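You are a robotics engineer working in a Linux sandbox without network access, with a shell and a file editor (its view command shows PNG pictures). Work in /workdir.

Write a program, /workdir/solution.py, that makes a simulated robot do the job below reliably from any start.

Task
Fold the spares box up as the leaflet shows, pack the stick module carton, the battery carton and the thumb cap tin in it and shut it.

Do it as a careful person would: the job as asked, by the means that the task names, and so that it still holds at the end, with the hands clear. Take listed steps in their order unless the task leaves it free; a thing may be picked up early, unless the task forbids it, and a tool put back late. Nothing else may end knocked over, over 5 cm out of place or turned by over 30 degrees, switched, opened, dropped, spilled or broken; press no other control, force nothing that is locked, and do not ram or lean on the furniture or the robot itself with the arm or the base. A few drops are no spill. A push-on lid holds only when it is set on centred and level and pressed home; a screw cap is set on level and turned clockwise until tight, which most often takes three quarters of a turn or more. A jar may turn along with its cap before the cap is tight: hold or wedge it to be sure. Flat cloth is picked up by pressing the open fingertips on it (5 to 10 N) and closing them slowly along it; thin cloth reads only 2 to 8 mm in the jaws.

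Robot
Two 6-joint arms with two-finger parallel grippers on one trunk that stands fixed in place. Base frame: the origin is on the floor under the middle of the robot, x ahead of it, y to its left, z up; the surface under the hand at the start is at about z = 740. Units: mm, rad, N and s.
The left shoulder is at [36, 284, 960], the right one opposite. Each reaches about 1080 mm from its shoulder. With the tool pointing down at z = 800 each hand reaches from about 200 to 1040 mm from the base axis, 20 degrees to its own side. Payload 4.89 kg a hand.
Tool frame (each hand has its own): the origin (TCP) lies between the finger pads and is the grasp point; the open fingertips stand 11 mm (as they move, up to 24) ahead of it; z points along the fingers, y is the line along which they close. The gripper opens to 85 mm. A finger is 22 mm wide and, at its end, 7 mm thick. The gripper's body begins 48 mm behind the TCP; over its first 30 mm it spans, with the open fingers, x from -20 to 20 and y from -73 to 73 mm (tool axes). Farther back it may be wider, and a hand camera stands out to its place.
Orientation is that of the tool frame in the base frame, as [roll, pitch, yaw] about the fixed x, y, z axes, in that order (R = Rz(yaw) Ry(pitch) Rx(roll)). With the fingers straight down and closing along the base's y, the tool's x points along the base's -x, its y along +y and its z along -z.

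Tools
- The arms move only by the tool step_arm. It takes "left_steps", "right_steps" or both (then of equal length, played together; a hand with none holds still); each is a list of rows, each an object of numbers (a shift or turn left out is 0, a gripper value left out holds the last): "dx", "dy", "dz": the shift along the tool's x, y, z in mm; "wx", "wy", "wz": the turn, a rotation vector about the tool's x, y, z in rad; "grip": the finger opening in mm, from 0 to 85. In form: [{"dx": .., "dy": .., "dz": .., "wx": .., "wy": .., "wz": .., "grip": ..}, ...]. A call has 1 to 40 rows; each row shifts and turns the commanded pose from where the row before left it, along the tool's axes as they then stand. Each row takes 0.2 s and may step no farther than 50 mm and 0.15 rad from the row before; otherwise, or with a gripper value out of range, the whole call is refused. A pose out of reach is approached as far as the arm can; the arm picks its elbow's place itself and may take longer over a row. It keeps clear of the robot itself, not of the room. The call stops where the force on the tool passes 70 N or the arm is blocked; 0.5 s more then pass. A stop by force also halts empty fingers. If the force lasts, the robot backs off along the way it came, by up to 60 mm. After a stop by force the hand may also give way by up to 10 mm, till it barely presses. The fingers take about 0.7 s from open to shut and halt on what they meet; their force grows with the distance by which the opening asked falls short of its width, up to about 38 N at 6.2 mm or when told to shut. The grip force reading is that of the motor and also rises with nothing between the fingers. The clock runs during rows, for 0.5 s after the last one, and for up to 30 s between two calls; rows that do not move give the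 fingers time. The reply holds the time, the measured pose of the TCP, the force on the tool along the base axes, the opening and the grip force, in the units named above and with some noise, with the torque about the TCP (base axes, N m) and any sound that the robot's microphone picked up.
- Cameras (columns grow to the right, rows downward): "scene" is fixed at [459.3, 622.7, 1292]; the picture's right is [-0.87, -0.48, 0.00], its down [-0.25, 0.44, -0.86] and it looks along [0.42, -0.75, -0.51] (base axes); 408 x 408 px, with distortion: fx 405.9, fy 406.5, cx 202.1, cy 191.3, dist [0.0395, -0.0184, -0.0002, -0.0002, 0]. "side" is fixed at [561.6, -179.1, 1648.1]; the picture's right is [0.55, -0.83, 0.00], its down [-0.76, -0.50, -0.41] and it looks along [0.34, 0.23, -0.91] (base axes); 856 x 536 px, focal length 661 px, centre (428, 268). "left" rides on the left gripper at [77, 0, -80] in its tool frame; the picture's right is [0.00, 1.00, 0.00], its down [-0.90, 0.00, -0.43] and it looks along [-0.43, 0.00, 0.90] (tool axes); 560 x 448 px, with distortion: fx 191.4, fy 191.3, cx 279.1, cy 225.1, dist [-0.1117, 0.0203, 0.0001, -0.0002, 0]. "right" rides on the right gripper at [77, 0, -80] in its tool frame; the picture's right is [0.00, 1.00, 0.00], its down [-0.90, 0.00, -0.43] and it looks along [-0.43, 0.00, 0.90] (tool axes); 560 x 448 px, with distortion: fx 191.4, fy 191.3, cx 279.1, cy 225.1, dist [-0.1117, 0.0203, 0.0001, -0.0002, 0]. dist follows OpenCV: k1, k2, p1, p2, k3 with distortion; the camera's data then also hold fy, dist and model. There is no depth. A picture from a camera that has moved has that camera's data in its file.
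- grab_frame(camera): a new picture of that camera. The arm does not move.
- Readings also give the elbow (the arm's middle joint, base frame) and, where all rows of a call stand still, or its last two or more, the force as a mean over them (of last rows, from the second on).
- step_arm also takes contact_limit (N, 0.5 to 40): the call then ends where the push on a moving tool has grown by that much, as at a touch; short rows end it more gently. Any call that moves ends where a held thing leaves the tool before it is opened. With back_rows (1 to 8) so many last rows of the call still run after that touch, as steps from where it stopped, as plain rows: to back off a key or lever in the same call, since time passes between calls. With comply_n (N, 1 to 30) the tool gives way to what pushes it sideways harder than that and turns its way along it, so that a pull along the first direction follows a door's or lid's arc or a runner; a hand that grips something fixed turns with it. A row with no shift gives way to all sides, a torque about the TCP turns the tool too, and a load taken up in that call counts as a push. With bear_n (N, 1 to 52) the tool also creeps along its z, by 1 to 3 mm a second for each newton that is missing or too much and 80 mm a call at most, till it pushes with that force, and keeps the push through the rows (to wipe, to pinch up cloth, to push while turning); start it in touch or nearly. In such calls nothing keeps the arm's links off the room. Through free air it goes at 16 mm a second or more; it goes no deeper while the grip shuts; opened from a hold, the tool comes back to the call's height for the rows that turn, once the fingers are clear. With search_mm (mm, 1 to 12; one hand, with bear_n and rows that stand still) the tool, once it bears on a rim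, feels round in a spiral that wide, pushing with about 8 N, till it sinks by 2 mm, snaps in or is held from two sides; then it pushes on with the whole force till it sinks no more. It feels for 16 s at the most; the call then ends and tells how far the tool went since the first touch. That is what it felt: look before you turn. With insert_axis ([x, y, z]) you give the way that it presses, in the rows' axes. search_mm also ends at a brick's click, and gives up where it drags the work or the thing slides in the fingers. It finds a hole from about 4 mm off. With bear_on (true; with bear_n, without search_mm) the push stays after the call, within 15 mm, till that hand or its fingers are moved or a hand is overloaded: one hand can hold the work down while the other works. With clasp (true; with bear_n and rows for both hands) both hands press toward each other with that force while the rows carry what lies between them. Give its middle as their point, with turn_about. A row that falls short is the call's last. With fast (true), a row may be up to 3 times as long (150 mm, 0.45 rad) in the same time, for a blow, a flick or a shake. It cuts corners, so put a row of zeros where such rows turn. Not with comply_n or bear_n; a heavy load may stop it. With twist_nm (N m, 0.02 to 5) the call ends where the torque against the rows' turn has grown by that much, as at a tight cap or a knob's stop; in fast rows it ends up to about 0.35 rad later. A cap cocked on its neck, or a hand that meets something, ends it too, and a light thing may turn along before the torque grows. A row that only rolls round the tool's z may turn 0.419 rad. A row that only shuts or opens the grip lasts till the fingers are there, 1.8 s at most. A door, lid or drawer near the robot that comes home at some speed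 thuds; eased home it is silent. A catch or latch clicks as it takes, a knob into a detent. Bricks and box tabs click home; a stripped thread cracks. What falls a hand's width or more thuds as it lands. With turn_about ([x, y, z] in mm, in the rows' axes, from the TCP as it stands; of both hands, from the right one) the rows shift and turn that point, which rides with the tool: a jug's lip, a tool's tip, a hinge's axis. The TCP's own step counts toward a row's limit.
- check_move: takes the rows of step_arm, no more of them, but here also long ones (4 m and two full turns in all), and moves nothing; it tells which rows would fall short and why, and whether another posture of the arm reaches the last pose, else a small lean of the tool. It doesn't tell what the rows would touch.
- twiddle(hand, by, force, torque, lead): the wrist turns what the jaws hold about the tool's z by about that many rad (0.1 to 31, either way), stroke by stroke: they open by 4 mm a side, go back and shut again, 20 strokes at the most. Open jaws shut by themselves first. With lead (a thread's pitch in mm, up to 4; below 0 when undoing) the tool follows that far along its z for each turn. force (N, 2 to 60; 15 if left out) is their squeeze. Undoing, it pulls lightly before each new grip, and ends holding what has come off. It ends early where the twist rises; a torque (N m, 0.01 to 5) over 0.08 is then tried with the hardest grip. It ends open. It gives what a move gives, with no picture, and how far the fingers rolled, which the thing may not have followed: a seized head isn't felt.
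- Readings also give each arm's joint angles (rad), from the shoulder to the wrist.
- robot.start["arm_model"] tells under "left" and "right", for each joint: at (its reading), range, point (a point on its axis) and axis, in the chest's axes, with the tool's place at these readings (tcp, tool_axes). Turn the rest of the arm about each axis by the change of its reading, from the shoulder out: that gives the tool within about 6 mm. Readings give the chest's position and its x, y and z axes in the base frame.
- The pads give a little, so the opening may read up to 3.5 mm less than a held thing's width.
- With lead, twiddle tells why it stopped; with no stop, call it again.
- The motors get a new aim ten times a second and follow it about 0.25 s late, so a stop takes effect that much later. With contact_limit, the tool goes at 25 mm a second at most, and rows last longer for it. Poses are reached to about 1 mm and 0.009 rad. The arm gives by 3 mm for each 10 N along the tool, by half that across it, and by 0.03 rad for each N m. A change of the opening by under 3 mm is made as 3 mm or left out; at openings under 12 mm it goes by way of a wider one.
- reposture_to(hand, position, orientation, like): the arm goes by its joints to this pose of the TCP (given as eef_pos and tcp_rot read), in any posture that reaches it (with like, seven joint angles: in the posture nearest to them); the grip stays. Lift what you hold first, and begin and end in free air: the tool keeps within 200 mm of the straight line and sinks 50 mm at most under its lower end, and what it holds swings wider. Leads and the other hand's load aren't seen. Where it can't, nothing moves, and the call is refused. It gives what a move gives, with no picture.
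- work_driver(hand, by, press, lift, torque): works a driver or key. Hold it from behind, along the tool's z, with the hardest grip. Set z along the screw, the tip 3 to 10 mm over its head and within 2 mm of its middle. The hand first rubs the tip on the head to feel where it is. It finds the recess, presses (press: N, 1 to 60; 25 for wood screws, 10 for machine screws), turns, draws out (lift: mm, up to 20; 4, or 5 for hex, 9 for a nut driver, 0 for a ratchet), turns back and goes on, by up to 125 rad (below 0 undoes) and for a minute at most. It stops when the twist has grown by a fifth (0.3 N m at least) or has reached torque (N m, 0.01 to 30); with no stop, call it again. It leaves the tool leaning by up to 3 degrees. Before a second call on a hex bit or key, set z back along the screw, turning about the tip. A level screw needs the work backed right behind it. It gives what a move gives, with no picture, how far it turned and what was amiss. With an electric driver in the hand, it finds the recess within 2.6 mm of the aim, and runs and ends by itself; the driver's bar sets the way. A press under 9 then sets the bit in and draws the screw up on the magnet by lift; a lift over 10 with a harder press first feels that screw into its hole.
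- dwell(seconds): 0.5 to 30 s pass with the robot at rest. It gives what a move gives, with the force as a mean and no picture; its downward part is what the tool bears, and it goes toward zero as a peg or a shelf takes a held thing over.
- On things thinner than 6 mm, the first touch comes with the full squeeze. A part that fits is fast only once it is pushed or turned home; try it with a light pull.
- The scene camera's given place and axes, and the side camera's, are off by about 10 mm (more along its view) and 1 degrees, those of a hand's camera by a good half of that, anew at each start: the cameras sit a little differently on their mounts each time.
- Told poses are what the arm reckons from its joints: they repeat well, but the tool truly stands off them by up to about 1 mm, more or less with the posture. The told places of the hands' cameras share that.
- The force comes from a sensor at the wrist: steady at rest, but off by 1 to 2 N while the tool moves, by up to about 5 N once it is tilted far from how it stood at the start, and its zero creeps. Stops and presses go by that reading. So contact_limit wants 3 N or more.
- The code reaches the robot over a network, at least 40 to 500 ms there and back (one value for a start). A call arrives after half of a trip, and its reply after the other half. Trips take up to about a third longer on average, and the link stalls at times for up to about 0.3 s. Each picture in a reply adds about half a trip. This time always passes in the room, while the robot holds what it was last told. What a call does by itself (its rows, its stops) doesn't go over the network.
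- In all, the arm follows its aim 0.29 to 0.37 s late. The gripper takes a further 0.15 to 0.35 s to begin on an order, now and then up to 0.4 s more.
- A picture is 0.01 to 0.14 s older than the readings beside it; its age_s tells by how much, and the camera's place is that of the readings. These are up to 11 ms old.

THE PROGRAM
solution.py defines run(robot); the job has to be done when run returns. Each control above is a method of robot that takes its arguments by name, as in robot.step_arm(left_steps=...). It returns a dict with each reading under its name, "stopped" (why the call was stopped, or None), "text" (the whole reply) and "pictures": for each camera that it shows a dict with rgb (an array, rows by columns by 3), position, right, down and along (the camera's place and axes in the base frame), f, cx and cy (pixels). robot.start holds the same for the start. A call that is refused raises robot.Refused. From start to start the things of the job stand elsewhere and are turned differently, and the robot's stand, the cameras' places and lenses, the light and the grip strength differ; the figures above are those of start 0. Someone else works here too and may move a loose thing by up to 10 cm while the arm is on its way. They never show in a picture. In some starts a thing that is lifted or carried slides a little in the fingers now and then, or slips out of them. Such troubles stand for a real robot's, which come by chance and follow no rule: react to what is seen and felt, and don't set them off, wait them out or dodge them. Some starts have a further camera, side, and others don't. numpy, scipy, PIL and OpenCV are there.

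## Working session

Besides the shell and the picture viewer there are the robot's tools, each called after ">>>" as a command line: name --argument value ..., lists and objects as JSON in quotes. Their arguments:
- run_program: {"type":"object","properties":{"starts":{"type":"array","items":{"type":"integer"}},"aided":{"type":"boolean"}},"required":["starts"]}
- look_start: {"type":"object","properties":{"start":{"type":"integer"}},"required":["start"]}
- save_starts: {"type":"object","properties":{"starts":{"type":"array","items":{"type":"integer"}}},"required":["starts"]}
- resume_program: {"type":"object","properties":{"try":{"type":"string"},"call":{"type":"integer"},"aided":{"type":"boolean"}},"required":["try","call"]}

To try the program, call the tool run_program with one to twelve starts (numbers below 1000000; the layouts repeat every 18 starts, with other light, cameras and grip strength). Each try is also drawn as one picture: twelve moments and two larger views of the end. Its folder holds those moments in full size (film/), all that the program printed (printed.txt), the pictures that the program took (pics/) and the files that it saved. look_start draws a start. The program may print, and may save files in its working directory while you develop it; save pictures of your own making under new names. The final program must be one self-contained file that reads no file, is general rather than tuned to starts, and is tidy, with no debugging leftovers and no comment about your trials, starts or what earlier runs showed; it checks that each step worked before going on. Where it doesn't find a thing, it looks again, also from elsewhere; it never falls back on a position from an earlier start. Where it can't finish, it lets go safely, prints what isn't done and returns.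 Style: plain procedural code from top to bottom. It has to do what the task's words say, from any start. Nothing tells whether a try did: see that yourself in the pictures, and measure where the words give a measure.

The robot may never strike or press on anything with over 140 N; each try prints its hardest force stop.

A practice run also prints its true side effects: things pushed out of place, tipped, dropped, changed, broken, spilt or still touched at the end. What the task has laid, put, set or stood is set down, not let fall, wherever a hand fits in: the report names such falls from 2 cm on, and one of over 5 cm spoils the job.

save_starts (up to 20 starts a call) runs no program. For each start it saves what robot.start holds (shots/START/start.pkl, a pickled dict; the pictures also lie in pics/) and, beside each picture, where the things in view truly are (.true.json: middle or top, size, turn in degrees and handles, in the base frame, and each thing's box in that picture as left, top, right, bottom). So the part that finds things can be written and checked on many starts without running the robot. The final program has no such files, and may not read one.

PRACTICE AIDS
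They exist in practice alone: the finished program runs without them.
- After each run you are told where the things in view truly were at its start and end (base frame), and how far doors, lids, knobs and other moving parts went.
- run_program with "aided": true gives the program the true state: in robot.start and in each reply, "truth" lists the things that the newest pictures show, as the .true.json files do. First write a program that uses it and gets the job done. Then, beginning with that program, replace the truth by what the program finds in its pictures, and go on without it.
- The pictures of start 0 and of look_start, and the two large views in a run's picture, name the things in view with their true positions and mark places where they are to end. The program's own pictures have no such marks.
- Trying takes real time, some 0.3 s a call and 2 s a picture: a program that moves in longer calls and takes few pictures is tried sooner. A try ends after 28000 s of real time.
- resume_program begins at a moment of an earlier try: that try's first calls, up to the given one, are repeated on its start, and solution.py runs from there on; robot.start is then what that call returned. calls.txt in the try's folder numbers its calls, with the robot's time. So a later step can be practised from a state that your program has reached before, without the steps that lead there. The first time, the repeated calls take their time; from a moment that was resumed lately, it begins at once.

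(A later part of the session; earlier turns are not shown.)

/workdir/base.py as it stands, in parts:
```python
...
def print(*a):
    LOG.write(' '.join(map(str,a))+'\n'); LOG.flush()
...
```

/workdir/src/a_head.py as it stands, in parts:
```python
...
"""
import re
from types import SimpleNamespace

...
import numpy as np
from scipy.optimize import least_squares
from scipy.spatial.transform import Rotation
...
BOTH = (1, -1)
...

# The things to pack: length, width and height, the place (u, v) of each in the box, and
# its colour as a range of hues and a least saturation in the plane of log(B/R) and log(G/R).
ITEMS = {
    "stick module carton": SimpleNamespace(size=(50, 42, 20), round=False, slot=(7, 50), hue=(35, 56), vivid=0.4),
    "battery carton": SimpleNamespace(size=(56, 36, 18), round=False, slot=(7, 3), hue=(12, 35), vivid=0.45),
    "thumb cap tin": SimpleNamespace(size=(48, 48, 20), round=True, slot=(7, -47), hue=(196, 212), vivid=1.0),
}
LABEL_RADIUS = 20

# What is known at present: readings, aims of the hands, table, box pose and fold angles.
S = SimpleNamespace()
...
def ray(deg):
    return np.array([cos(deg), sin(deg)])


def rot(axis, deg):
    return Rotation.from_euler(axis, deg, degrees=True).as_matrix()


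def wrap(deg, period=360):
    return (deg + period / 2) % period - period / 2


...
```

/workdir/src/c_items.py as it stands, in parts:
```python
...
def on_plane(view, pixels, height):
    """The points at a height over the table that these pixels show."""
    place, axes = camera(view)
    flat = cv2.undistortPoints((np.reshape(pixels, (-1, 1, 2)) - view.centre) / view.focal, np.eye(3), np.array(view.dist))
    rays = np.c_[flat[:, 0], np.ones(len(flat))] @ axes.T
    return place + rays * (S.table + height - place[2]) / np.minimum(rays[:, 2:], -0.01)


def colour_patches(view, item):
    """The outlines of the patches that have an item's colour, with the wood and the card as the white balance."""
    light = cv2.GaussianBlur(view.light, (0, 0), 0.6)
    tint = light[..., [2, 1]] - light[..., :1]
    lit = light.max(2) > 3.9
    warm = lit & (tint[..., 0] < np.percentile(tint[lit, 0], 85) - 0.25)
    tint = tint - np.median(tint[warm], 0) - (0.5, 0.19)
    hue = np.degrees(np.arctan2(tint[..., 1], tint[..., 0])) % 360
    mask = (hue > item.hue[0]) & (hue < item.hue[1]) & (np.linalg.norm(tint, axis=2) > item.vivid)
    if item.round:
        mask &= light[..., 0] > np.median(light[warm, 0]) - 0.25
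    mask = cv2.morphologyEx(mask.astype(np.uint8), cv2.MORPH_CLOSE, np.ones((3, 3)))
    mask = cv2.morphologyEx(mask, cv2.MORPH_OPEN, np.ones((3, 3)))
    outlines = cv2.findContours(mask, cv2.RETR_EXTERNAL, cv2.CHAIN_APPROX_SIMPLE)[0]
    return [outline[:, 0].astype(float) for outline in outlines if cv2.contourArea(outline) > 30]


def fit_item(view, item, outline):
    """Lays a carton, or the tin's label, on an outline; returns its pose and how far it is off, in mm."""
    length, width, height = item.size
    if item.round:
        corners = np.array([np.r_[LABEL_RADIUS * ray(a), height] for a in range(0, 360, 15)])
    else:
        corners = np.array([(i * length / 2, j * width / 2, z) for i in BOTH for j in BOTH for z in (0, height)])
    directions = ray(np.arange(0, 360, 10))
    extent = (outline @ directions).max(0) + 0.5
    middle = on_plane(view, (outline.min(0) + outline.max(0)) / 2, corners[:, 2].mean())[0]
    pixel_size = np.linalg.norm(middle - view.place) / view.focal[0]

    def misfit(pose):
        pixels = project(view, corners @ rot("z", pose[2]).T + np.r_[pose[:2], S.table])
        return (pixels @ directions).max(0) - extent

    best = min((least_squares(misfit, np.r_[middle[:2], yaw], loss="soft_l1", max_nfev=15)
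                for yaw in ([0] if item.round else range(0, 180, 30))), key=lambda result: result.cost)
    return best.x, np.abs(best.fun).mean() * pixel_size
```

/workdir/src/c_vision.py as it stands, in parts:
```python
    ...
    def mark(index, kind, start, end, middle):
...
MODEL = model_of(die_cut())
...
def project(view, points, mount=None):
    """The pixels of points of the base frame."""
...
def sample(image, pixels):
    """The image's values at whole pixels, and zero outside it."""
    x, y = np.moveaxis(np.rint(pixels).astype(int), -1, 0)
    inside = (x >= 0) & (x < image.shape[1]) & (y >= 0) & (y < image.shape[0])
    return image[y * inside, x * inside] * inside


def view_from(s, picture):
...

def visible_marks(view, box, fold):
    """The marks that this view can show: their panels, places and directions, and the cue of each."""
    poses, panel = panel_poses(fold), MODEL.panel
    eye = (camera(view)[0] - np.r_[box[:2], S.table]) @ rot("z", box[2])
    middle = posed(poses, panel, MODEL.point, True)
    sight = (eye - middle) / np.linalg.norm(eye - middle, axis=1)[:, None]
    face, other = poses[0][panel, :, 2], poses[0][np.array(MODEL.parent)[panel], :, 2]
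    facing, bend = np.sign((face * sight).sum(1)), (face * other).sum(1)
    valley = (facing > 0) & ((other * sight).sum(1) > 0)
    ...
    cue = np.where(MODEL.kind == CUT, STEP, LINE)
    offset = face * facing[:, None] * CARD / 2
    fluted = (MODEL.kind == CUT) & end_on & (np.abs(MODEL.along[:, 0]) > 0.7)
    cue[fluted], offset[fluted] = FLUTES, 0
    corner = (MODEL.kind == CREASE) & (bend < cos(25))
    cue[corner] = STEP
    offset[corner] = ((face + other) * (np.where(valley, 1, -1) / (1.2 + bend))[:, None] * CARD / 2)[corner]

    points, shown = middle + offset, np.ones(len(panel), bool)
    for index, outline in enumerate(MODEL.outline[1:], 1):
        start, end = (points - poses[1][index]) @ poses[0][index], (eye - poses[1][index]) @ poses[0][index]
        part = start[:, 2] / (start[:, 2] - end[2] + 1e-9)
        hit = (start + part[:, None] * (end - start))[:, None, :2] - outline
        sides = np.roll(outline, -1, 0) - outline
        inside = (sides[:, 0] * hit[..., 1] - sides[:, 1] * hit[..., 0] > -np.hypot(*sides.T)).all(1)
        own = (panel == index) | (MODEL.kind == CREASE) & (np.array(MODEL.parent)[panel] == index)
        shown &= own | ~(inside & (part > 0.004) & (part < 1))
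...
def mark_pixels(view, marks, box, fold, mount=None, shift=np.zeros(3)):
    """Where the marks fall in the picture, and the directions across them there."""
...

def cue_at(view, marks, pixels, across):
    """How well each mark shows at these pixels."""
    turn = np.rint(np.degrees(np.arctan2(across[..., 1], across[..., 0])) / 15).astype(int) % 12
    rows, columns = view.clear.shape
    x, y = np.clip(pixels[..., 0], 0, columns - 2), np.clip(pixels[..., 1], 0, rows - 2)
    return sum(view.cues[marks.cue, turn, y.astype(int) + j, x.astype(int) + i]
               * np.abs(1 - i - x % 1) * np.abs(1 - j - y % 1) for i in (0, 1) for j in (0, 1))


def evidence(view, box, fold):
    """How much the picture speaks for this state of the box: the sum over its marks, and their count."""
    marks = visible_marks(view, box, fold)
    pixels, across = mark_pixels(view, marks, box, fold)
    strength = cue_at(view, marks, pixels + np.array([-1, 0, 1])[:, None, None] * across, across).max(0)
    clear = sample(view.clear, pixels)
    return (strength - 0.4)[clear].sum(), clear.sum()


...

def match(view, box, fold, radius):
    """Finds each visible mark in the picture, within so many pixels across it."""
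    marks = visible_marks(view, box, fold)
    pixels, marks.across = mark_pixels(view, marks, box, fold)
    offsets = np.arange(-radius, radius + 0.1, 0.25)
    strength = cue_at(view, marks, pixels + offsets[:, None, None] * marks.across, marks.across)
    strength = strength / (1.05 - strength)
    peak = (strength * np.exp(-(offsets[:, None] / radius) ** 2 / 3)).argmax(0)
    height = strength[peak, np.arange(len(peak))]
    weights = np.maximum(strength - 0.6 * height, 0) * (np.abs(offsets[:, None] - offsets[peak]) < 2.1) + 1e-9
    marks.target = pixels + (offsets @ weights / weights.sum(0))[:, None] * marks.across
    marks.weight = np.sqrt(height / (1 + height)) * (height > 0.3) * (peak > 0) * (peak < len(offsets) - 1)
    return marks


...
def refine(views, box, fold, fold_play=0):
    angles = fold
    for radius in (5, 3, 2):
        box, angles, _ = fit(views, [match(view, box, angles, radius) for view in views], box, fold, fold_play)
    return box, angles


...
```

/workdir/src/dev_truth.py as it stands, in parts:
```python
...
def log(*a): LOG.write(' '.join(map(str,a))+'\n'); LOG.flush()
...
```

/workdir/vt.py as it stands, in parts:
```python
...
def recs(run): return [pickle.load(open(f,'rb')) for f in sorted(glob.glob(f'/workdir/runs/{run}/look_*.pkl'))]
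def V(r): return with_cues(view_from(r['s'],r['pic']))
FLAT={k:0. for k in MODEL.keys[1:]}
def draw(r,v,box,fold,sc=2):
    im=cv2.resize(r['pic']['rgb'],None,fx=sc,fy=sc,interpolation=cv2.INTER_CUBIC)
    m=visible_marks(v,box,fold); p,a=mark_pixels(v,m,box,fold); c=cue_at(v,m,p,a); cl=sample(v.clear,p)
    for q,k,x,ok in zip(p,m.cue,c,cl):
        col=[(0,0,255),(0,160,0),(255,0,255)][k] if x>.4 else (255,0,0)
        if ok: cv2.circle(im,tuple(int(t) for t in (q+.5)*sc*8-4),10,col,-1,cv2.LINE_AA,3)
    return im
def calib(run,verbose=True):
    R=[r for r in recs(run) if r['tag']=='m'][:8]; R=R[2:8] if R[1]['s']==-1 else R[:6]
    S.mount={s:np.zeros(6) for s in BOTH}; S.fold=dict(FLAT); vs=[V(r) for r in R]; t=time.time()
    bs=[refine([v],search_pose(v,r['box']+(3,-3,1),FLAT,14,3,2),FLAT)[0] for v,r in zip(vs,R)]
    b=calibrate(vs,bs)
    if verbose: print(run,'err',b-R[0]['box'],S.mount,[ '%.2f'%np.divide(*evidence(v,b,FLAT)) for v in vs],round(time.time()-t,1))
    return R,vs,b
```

```bash
cd /workdir && cat > t.py <<'E'
exec(open('vt.py').read())
ims=[]
for run,idx in (('051_start14',(12,13,15,46,48)),('051_start11',(12,13)),('051_start3',(13,15,44))):
    calib(run,False); R=recs(run)
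    for i in idx:
        r=R[i]; v=view_from(r['s'],r['pic']); big=cv2.resize(r['pic']['rgb'],None,fx=4,fy=4,interpolation=cv2.INTER_NEAREST)
        for n,it in ITEMS.items():
            for c in colour_patches(v,it): cv2.polylines(big,[(c*4+2).astype(np.int32)],True,(255,0,255) if n[0]!='b' else (0,255,0),1)
        for n,t in r['T'].items():
            p=project(v,np.array(t['centre'])).astype(int)
            if 20<p[0]<540 and 20<p[1]<420:
                ims.append(cv2.getRectSubPix(big,(260,220),tuple(map(float,p*4))))
while len(ims)%6: ims.append(ims[0]*0)
Image.fromarray(np.vstack([np.hstack(ims[i:i+6]) for i in range(0,len(ims),6)])).save('v/a.png')
E
python3 t.py
```

```text
(no output)
```

View /workdir/v/a.png

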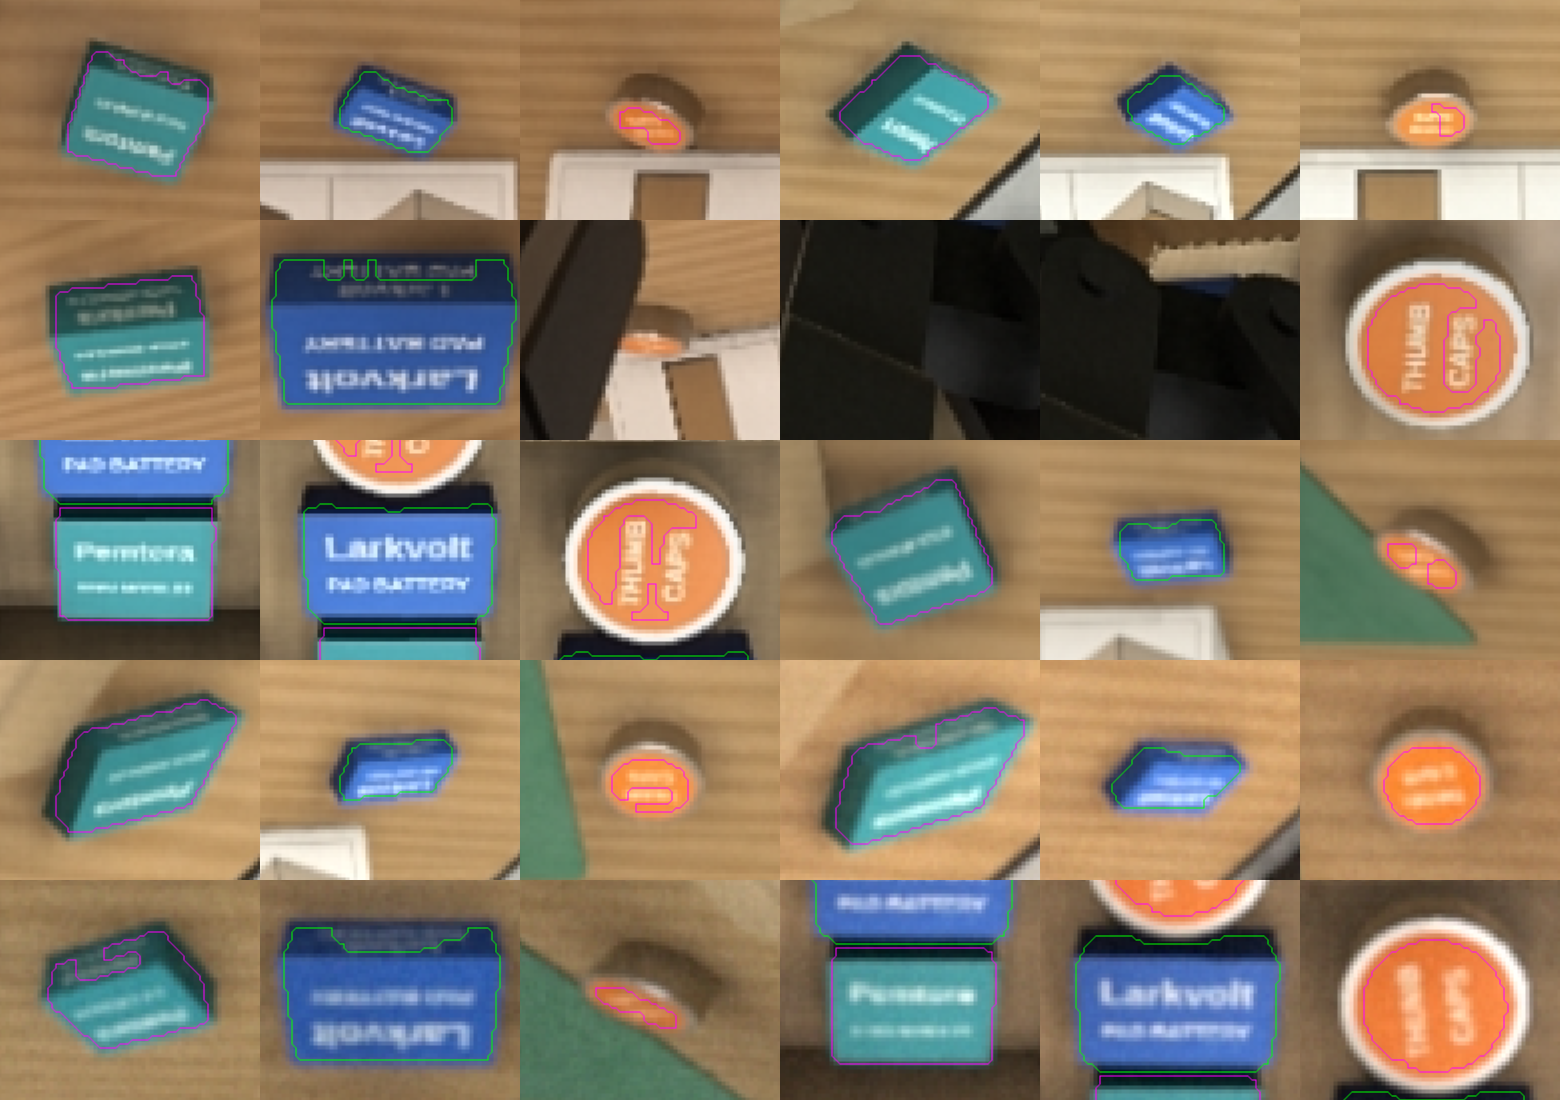

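```bash
cd /workdir && python3 - <<'E'
p='src/a_head.py'; t=open(p).read()
old=t[t.index("# The things to pack"):t.index("# What is known")]
new='''# The things to pack: length, width and height, the place (u, v) of each in the box, and
# the range of its hue, as an angle in the plane of log(B/R) and log(G/R).
ITEMS = {
    "stick module carton": SimpleNamespace(size=(50, 42, 20), round=False, slot=(7, 50), hue=(35, 56)),
    "battery carton": SimpleNamespace(size=(56, 36, 18), round=False, slot=(7, 3), hue=(12, 35)),
    "thumb cap tin": SimpleNamespace(size=(48, 48, 20), round=True, slot=(7, -47), hue=(197, 220)),
}
LABEL_RADIUS = 21

'''
open(p,'w').write(t.replace(old,new))
p='src/c_items.py'; t=open(p).read()
old=t[t.index("    mask = (hue > item"):t.index("    outlines = ")]
new='''    mask = (hue > item.hue[0]) & (hue < item.hue[1]) & (np.linalg.norm(tint, axis=2) > 0.3)
    if item.round:
        mask &= (tint[..., 1] < -0.33) & (light[..., 0] > np.median(light[warm, 0]))
    mask = cv2.morphologyEx(mask.astype(np.uint8), cv2.MORPH_CLOSE, np.ones((5, 5) if item.round else (2, 2)))
    mask = cv2.morphologyEx(mask, cv2.MORPH_OPEN, np.ones((3, 3)))
'''.replace("(2, 2)","(1, 1)")
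t=t.replace(old,new)
old=t[t.index("def fit_item"):]
new='''def fit_item(view, item, outline):
    """Lays a carton, or the tin's label, on an outline; returns its pose and how far it is off, in mm.

    The outline may lie a little inside the true one and may lack the shaded sides.
    """
    length, width, height = item.size
    top = (LABEL_RADIUS * ray(np.arange(0, 360, 15)).T if item.round
           else np.array([(i * length / 2, j * width / 2) for i in BOTH for j in BOTH]))
    directions = ray(np.arange(0, 360, 10))
    extent = (outline @ directions).max(0)
    middle = on_plane(view, (outline.min(0) + outline.max(0)) / 2, height - 3)[0]

    def misfit(values):
        x, y, yaw, margin, shade = values
        corners = np.c_[top, np.full(len(top), height)] @ rot("z", yaw).T + (x, y, S.table)
        if not item.round:
            corners = np.vstack([corners, corners - (0, 0, height * np.clip(1 - shade, 0, 1))])
        return np.r_[(project(view, corners) @ directions).max(0) - margin - extent, 4 * (margin - 1.2), 2 * shade]

    best = min((least_squares(misfit, np.r_[middle[:2], yaw, 1.2, 0.2], loss="soft_l1", max_nfev=15)
                for yaw in ([0] if item.round else range(0, 180, 30))), key=lambda result: result.cost)
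    return best.x[:3], np.abs(best.fun).mean() * np.linalg.norm(middle - view.place) / view.focal[0]
'''
open(p,'w').write(t.replace(old,new))
E
cat > ti.py <<'E'
exec(open('vt.py').read())
for run in sys.argv[1:]:
    calib(run,False); R=recs(run)
    for i,r in enumerate(R):
        if r['tag']!='i': continue
        v=view_from(r['s'],r['pic']); t0=time.time()
        o=f"{run[9:]} {i} |"
        for n,it in ITEMS.items():
            t=r['T'].get(n); 
            res=[(fit_item(v,it,c),len(c)) for c in colour_patches(v,it)]
            o+=f" {n[:2]}:"
            for (p,e),k in sorted(res,key=lambda x:x[0][1]):
                if t and np.linalg.norm(p[:2]-t['centre'][:2])<25: o+=f" *{(p[:2]-t['centre'][:2]).round(1)}{'' if it.round else '%.0fd'%wrap(p[2]-t['yaw'],180)} e{e:.1f}"
                elif e<4: o+=f" {p[:2].round()}e{e:.1f}"
        print(o.replace('  ',' '),round(time.time()-t0,1))
E
python3 ti.py 051_start14 051_start11 051_start3
```

```text
14 12 | st: *[-1.  0.6]1d e0.7 ba: *[0.5 0.7]-1d e0.6 [896. 447.]e3.0 [904. 365.]e3.2 th: *[-1.2 2.2] e0.8 0.5
14 13 | st: *[-3.3 -4.9]-1d e1.5 ba: *[-3.1 -1.7]0d e1.1 [900. 350.]e3.5 th: *[-1.7 -1.1] e0.7 0.5
14 14 | st: *[ 6.1 -5.3]-9d e3.7 ba: *[ 0.6 -0.2]1d e0.4 th: *[-0.2 2. ] e1.3 0.2
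14 15 | st: *[-1.4 0.2]-1d e0.6 [ 976. -1177.]e2.7 ba: *[-0.1 0. ]-1d e0.4 [1022. 362.]e3.4 th: 0.6
14 16 | st: ba: th: *[ 0.7 -0.8] e0.2 0.2
14 17 | st: ba: th: *[ 0.8 -0.6] e0.2 0.2
14 18 | st: ba: th: *[ 0.4 -0.5] e0.3 0.3
14 19 | st: *[-3.2 -4. ]-3d e1.5 ba: [889. 318.]e1.5 [893. 404.]e3.3 th: *[-0.1 0. ] e0.2 0.4
14 32 | st: *[-0.3 0.3]1d e0.6 ba: *[-0.2 0.1]-0d e0.7 [897. 447.]e2.9 [894. 359.]e3.4 th: *[0.7 1.9] e1.2 0.5
14 33 | st: *[-3.6 -3.6]-0d e1.2 ba: *[-2.5 -1.7]0d e0.8 [898. 344.]e3.4 th: *[-0.5 -0.5] e0.2 0.5
14 40 | st: *[-0.4 0.2]1d e0.3 ba: *[0.3 0.4]-0d e0.3 th: *[2.6 7.8] e5.2 0.5
14 42 | st: *[-0.1 0.1]0d e0.4 ba: *[-0.8 0.5]-0d e0.5 th: 0.2
14 43 | st: *[ 0. -4.3]-0d e1.6 ba: *[-1.  0.5]-1d e0.4 [1029. 362.]e3.8 th: 0.4
14 45 | st: *[-0.3 -0.6]-0d e0.3 ba: *[-1. -0.3]1d e0.4 th: 0.2
14 46 | st: ba: th: *[-0.2 -0.2] e0.2 0.1
14 48 | st: *[-0.5 2.8]-0d e0.4 ba: *[-1.1 2.8]1d e0.6 [888. 417.]e2.3 th: *[-0.3 0.2] e0.2 0.4
11 12 | st: *[-1.8 0.3]0d e0.6 ba: *[-4.2 0.5]-1d e0.7 [897. 448.]e3.0 [899. 361.]e3.3 th: *[-1.6 1.8] e1.0 0.5
11 13 | st: *[-1.7 -1.1]2d e1.3 ba: *[-4.1 -2.5]-3d e0.9 [898. 343.]e3.5 th: *[-1.3 -0.2] e0.4 0.4
11 14 | st: *[-1.  0.6]-1d e0.5 ba: *[-3.6 17.8]81d e3.0 [891. 439.]e3.2 th: 0.5
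11 15 | st: *[-0.6 0. ]0d e0.4 ba: *[-0.8 20.3]84d e3.0 [863. 354.]e3.9 th: 0.4
11 16 | st: *[-0.8 -0.2]0d e0.4 ba: *[-7.2 14.8]82d e2.1 [890. 435.]e2.4 [879. 356.]e3.7 th: 0.4
11 17 | st: *[-0.8 -0.1]1d e0.4 ba: [889. 439.]e3.0 [1034. 358.]e3.5 *[ -5.3 -16.2]69d e3.5 th: 0.4
11 18 | st: *[19.6 -0.3]-27d e10.0 *[-1.6 21. ]-73d e27.5 ba: *[-1.2 0.2]-0d e0.4 [909. 349.]e3.4 th: 0.4
11 19 | st: *[-1.7 -0.1]-1d e0.5 ba: *[-1.2 0.8]-1d e0.4 [885. 438.]e2.0 th: *[-3.7 5.7] e2.8 0.4
3 12 | st: *[-0.7 0.4]1d e0.7 ba: *[-2.2 0.1]-1d e0.8 [904. 450.]e3.0 [901. 364.]e3.1 th: *[-2.8 3.3] e0.9 0.5
3 13 | st: *[2.7 3.4]4d e1.4 ba: *[1.1 0. ]-2d e1.1 [907. 358.]e3.8 th: *[-0.7 0.2] e0.4 0.4
3 14 | st: *[1.8 0.7]-0d e0.4 ba: *[-0.5 0.1]-1d e0.5 th: 0.5
3 15 | st: *[-0.3 -1.3]-1d e0.6 ba: *[ 0. -0.2]-1d e0.5 [892. 444.]e2.6 [901. 365.]e3.0 th: *[-6.7 6.9] e1.5 0.5
3 28 | st: *[-0.7 0.5]1d e0.7 ba: *[0.6 1.7]0d e0.3 [903. 451.]e2.9 [898. 360.]e3.1 th: *[-3.5 3.7] e1.0 0.5
3 29 | st: *[2.7 2.7]2d e1.4 ba: [906. 350.]e4.0 th: *[-1.1 0.1] e0.3 0.4
3 36 | st: *[ 0.5 -0.3]-0d e0.4 ba: *[1.7 0.9]-0d e0.5 [1025. 358.]e3.1 [876. 356.]e3.6 th: 0.5
3 38 | st: *[ 0.2 -0.6]1d e0.4 ba: *[ 1.2 -0.2]0d e0.4 th: 0.2
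3 39 | st: *[ 0.6 -1.8]-0d e0.6 ba: *[0.3 0.2]-1d e0.5 th: 0.4
3 41 | st: *[ 0.7 -1.3]-1d e0.4 ba: *[-0.4 -0.5]-1d e0.3 th: 0.2
3 42 | st: ba: *[ -2.8 -11.6]-38d e2.3 th: *[-0.3 0.8] e0.2 0.2
3 44 | st: *[0.3 4.8]-0d e0.5 ba: *[-0.5 4.8]-1d e0.8 [914. 440.]e3.8 th: *[-0.3 1.9] e0.2 0.3
```

```bash
cd /workdir && python3 - <<'E'
p='src/c_vision.py'; t=open(p).read()
old=t[t.index("def evidence("):t.index("def match(")]
new='''def evidence(view, box, fold, panels=None):
    """How well the marks of some panels, or of all, show in the picture: one figure for each mark."""
    marks = visible_marks(view, box, fold)
    pixels, across = mark_pixels(view, marks, box, fold)
    strength = cue_at(view, marks, pixels + np.array([-1, 0, 1])[:, None, None] * across, across).max(0)
    return strength[sample(view.clear, pixels) & (panels is None or panels[marks.panel])] - 0.4


def clarity(view, box, fold):
    shown = evidence(view, box, fold)
    return shown.sum() / max(len(shown), 100)


def search_pose(view, box, fold, distance, angle, step):
    """The box poses around a given one whose marks show best: one for each turn tried, the best first."""
    grid = np.arange(-distance, distance + 0.1, step)
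    shifts = np.stack(np.meshgrid(grid, grid, 0), -1).reshape(-1, 1, 3)
    marks, found = visible_marks(view, box, fold, every=1 + step // 4), []
    cues = ndimage.maximum_filter(view.cues, (1, 1, step - 1, step - 1))
    for turn in np.arange(-angle, angle + 0.1, step / 2):
        pixels, across = mark_pixels(view, marks, box + (0, 0, turn), fold, shift=shifts)
        score = (cue_at(cues, marks, pixels, across) - cues.mean() * sample(view.clear, pixels)).sum(1)
        found.append((score.max(), box + np.r_[shifts[score.argmax(), 0, :2], turn]))
    return [pose for _, pose in sorted(found, key=lambda pair: -pair[0])]


def find_pose(view, box, fold, distance=0, angle=0):
    """The pose that shows best: close to a given one or, with a distance and an angle, that far around it."""
    rough = search_pose(view, box, fold, distance, angle, 7)[:4] if distance else [box]
    poses = [refine([view], search_pose(view, pose, fold, 10, 3, 2)[0], fold)[0] for pose in rough]
    return max(poses, key=lambda pose: clarity(view, pose, fold))


def swings(*keys, first=0, last=111):
    """All the ways in which these creases may stand."""
    return [dict(zip(keys, angles)) for angles in itertools.product(range(first, last, 3), repeat=len(keys))]


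def best_fold(view, box, fold, choices):
    """The fold angles with that one of the choices whose panels show best."""
    moving = np.array([key in choices[0] for key in MODEL.keys])
    for index, parent in enumerate(MODEL.parent):
        moving[index] |= moving[parent]
    return max(({**fold, **choice} for choice in choices), key=lambda each: evidence(view, box, each, moving).sum())


'''
t=t.replace(old,new)
t=t.replace("def cue_at(view, marks, pixels, across):","def cue_at(cues, marks, pixels, across):").replace("rows, columns = view.clear.shape","rows, columns = cues.shape[2:]").replace("return sum(view.cues[marks.cue","return sum(cues[marks.cue")
t=t.replace("cue_at(view, marks","cue_at(view.cues, marks")
t=t.replace("def visible_marks(view, box, fold):","def visible_marks(view, box, fold, every=1):").replace("points, shown = middle + offset, np.ones(len(panel), bool)","points, shown = middle + offset, np.arange(len(panel)) % every == 0")
open(p,'w').write(t)
p='src/a_head.py'; t=open(p).read()
t=t.replace("import re\n","import itertools\nimport re\n").replace("from scipy.optimize","from scipy import ndimage\nfrom scipy.optimize")
open(p,'w').write(t)
p='vt.py'; t=open(p).read()
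t=t.replace("cue_at(v,m","cue_at(v.cues,m").replace("refine([v],search_pose(v,r['box']+(3,-3,1),FLAT,14,3,2),FLAT)[0]","find_pose(v,r['box']+(3,-3,1),FLAT)").replace("np.divide(*evidence(v,b,FLAT))","clarity(v,b,FLAT)")
open(p,'w').write(t)
E
cat > t.py <<'E'
exec(open('vt.py').read())
rng=np.random.default_rng(1)
for run in sys.argv[1:]:
    S.mount={s:np.zeros(6) for s in BOTH}; R=recs(run)
    for r in R[:2]:
        v=V(r); t=time.time(); b=find_pose(v,np.array([770,50,0.]),FLAT,220,45); print('global',(b-r['box']).round(1),round(clarity(v,b,FLAT),2),round(time.time()-t,1))
    calib(run)
    for i,r in enumerate(R):
        if r['tag']!='m' or i<8 or i%2: continue
        v=V(r); f={**FLAT,**r['allfold']}; s=r['s']; t=time.time()
        o=f"{i} true {clarity(v,find_pose(v,r['box'],f),f):.2f} wrong"
        for d in ((20,0,0),(43,0,0),(-43,0,0),(0,25,0),(0,-43,0),(60,60,10)):
            o+=f" {clarity(v,find_pose(v,r['box']+d,f),f):.2f}"
        a=rng.uniform(0,360); d=np.r_[ray(a)*rng.uniform(30,100),rng.uniform(-15,15)]; t=time.time()
        b=find_pose(v,r['box']+d,f,112,21); o+=f" wide {d.round()} -> {(b-r['box']).round(1)} {time.time()-t:.1f}s"
        print(o)
E
python3 t.py 051_start14 > /tmp/a & python3 t.py 051_start11 > /tmp/b; wait; cat /tmp/a /tmp/b
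```

```text
global [  4.3 -10.4   0.3] 0.08 7.7
global [3.9 2.6 0.3] 0.34 8.1
051_start14 err [-0.2  0.   0.2] {1: array([-4.6, -1.9, 10.7,  0.3,  0.6,  0.4]), -1: array([-0.6, -1.2, -2.1,  0.5, -0.3, -0.2])} ['0.34', '0.36', '0.36', '0.35', '0.34', '0.36'] 5.7
8 true 0.39 wrong 0.08 -0.02 0.01 -0.02 -0.00 -0.21 wide [-96.  -7. -11.] -> [ 0.   0.8 -0.1] 1.8s
10 true 0.39 wrong 0.09 -0.03 0.03 -0.02 -0.01 -0.23 wide [ 49. -16.  -2.] -> [-0.1  0.8 -0.1] 1.9s
20 true 0.39 wrong 0.05 -0.07 0.01 -0.02 -0.01 -0.18 wide [ 28. -52.   1.] -> [-0.1 -0.2  0. ] 1.9s
22 true 0.37 wrong -0.07 -0.05 -0.01 0.08 -0.08 -0.18 wide [82. 14.  1.] -> [-0.3 -0.7  0.2] 1.9s
24 true 0.39 wrong 0.09 -0.03 0.08 0.06 -0.00 -0.20 wide [-41.  75.  -6.] -> [-0.3  0.1  0.1] 1.9s
26 true 0.38 wrong 0.06 -0.05 0.02 0.04 -0.05 -0.19 wide [-38.  11.  -3.] -> [0.3 0.3 0.1] 1.9s
28 true 0.37 wrong 0.06 -0.01 -0.05 0.00 -0.01 -0.12 wide [14. 46.  8.] -> [-0.2 -0.9  0.1] 2.0s
30 true 0.42 wrong 0.18 -0.05 0.01 0.10 0.00 -0.19 wide [-12.  63.  14.] -> [ 0.3 -1.  -0. ] 1.7s
34 true 0.42 wrong -0.05 -0.01 -0.09 0.09 0.00 -0.23 wide [ 78. -19.   1.] -> [-0.   0.2  0.1] 1.7s
36 true 0.41 wrong -0.04 0.02 -0.10 0.02 -0.01 -0.25 wide [-7. 41. 14.] -> [-0.8 -0.9  0. ] 1.6s
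38 true 0.43 wrong -0.03 0.09 0.01 0.12 0.03 -0.20 wide [-38.  -4.   4.] -> [-0.3  0.3  0.1] 1.6s
44 true 0.47 wrong 0.21 0.02 0.09 -0.05 0.01 -0.20 wide [ 12. -72.  13.] -> [-0.4  0.2  0. ] 1.8s
50 true 0.51 wrong 0.22 0.17 0.12 0.14 0.16 0.18 wide [65. 16. -1.] -> [-0.5 -0.5  0.4] 1.1s
global [-1.4 -7.6 -0.2] 0.3 7.6
global [-0.6  2.2  0.3] 0.25 8.1
051_start11 err [-0.8 -0.  -0. ] {1: array([ 4.1, -0.1,  6. ,  0.2, -0. , -0.1]), -1: array([-1. , -1.4,  4.5,  0. , -0.1,  0.2])} ['0.31', '0.28', '0.29', '0.32', '0.30', '0.30'] 5.2
8 true 0.34 wrong 0.05 -0.04 -0.00 -0.03 -0.02 -0.25 wide [-96.  -7. -11.] -> [-1.1  0.1  0.1] 1.8s
10 true 0.35 wrong 0.04 -0.05 -0.02 -0.03 -0.04 -0.23 wide [ 49. -16.  -2.] -> [-1.1  0.3 -0.1] 2.0s
20 true 0.36 wrong 0.05 -0.08 0.00 0.01 -0.01 -0.17 wide [ 28. -52.   1.] -> [-0.7  0.6 -0.2] 1.9s
22 true 0.36 wrong 0.04 -0.04 0.01 0.04 -0.08 -0.21 wide [82. 14.  1.] -> [-0.8 -0.2 -0.1] 1.9s
24 true 0.35 wrong -0.05 -0.07 0.04 0.03 -0.05 -0.20 wide [-41.  75.  -6.] -> [-1.2  0.8 -0.1] 1.9s
26 true 0.36 wrong 0.06 -0.05 0.02 0.03 -0.08 -0.21 wide [-38.  11.  -3.] -> [-0.9  0.4  0.1] 2.0s
28 true 0.35 wrong 0.07 -0.05 -0.00 -0.01 -0.05 -0.14 wide [14. 46.  8.] -> [-0.6 -0.2  0.2] 1.9s
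30 true 0.36 wrong -0.02 -0.02 -0.01 -0.00 -0.03 -0.18 wide [-12.  63.  14.] -> [-0.3 -0.6  0.1] 1.8s
32 true 0.37 wrong 0.02 -0.02 -0.02 0.05 0.00 -0.17 wide [ 78. -19.   1.] -> [-0.2 -0.6  0.3] 1.6s
34 true 0.34 wrong 0.06 -0.02 -0.09 0.09 0.03 -0.11 wide [-7. 41. 14.] -> [ 0.1 -0.4  0.1] 1.5s
36 true 0.37 wrong -0.00 -0.04 0.01 0.03 -0.01 -0.20 wide [-38.  -4.   4.] -> [-0.1 -0.8 -0.1] 1.7s
```

```bash
cd /workdir && cat > t.py <<'E'
exec(open('vt.py').read())
for run in ('051_start14','051_start11','051_start3'):
    last={}
    for r in recs(run):
        for n,t in r.get('T',{}).items():
            p=np.array(t['centre'][:2]+[t['yaw']])
            if n in last and np.abs(p-last[n]).max()>3: print(run,r['n'],n,last[n],p)
            last[n]=p
E
python3 t.py; sed -n 60,82p runs/051_start14/calls.txt | cut -c1-200
```

```text
051_start14 56 battery carton [1019.  151. -121.] [ 780.  208. -120.]
051_start14 71 thumb cap tin [1021. -101.  -91.] [1001.  -52.  -95.]
051_start14 88 thumb cap tin [1001.  -52.  -95.] [ 835. -172.  -95.]
051_start14 320 stick module carton [ 880.  191. -109.] [638.  69. 180.]
051_start14 337 battery carton [ 780.  208. -120.] [ 639.   22. -180.]
051_start14 354 thumb cap tin [ 835. -172.  -95.] [639. -26. -95.]
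051_start14 370 stick module carton [638.  69. 180.] [664.  16. -90.]
051_start14 370 battery carton [ 639.   22. -180.] [710.  16. -89.]
051_start14 370 thumb cap tin [639. -26. -95.] [759.  16.  -5.]
051_start11 59 stick module carton [825. 172. -69.] [832. 213. -69.]
051_start11 80 battery carton [1000.  131.  -81.] [742. 212. -81.]
051_start11 152 battery carton [742. 212. -81.] [663. 225. -80.]
051_start3 54 battery carton [960. 176. -92.] [717. 210. -92.]
051_start3 289 stick module carton [833. 188. -65.] [ 639.   69. -180.]
051_start3 306 battery carton [717. 209. -92.] [639.  23. 180.]
051_start3 323 thumb cap tin [ 866. -169.  -83.] [640. -27. -82.]
051_start3 339 stick module carton [ 639.   69. -180.] [663.  17. -90.]
051_start3 339 battery carton [640.  22. 180.] [709.  17. -90.]
051_start3 339 thumb cap tin [640. -27. -82.] [759.  17.   8.]
60 113.4 s check_move
61 114.9 s step_arm
62 115.5 s check_move
63 116.0 s check_move
64 116.4 s check_move
65 120.4 s step_arm
66 120.8 s grab_frame
67 123.2 s step_arm
68 125.5 s step_arm
69 127.6 s step_arm
70 129.3 s step_arm
71 129.9 s grab_frame
72 131.7 s step_arm
73 132.1 s check_move
74 132.7 s check_move
75 133.2 s check_move
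76 137.2 s step_arm
77 137.7 s grab_frame
78 140.0 s step_arm
79 142.2 s step_arm
80 144.8 s step_arm
81 146.7 s step_arm
82 150.7 s step_arm
```

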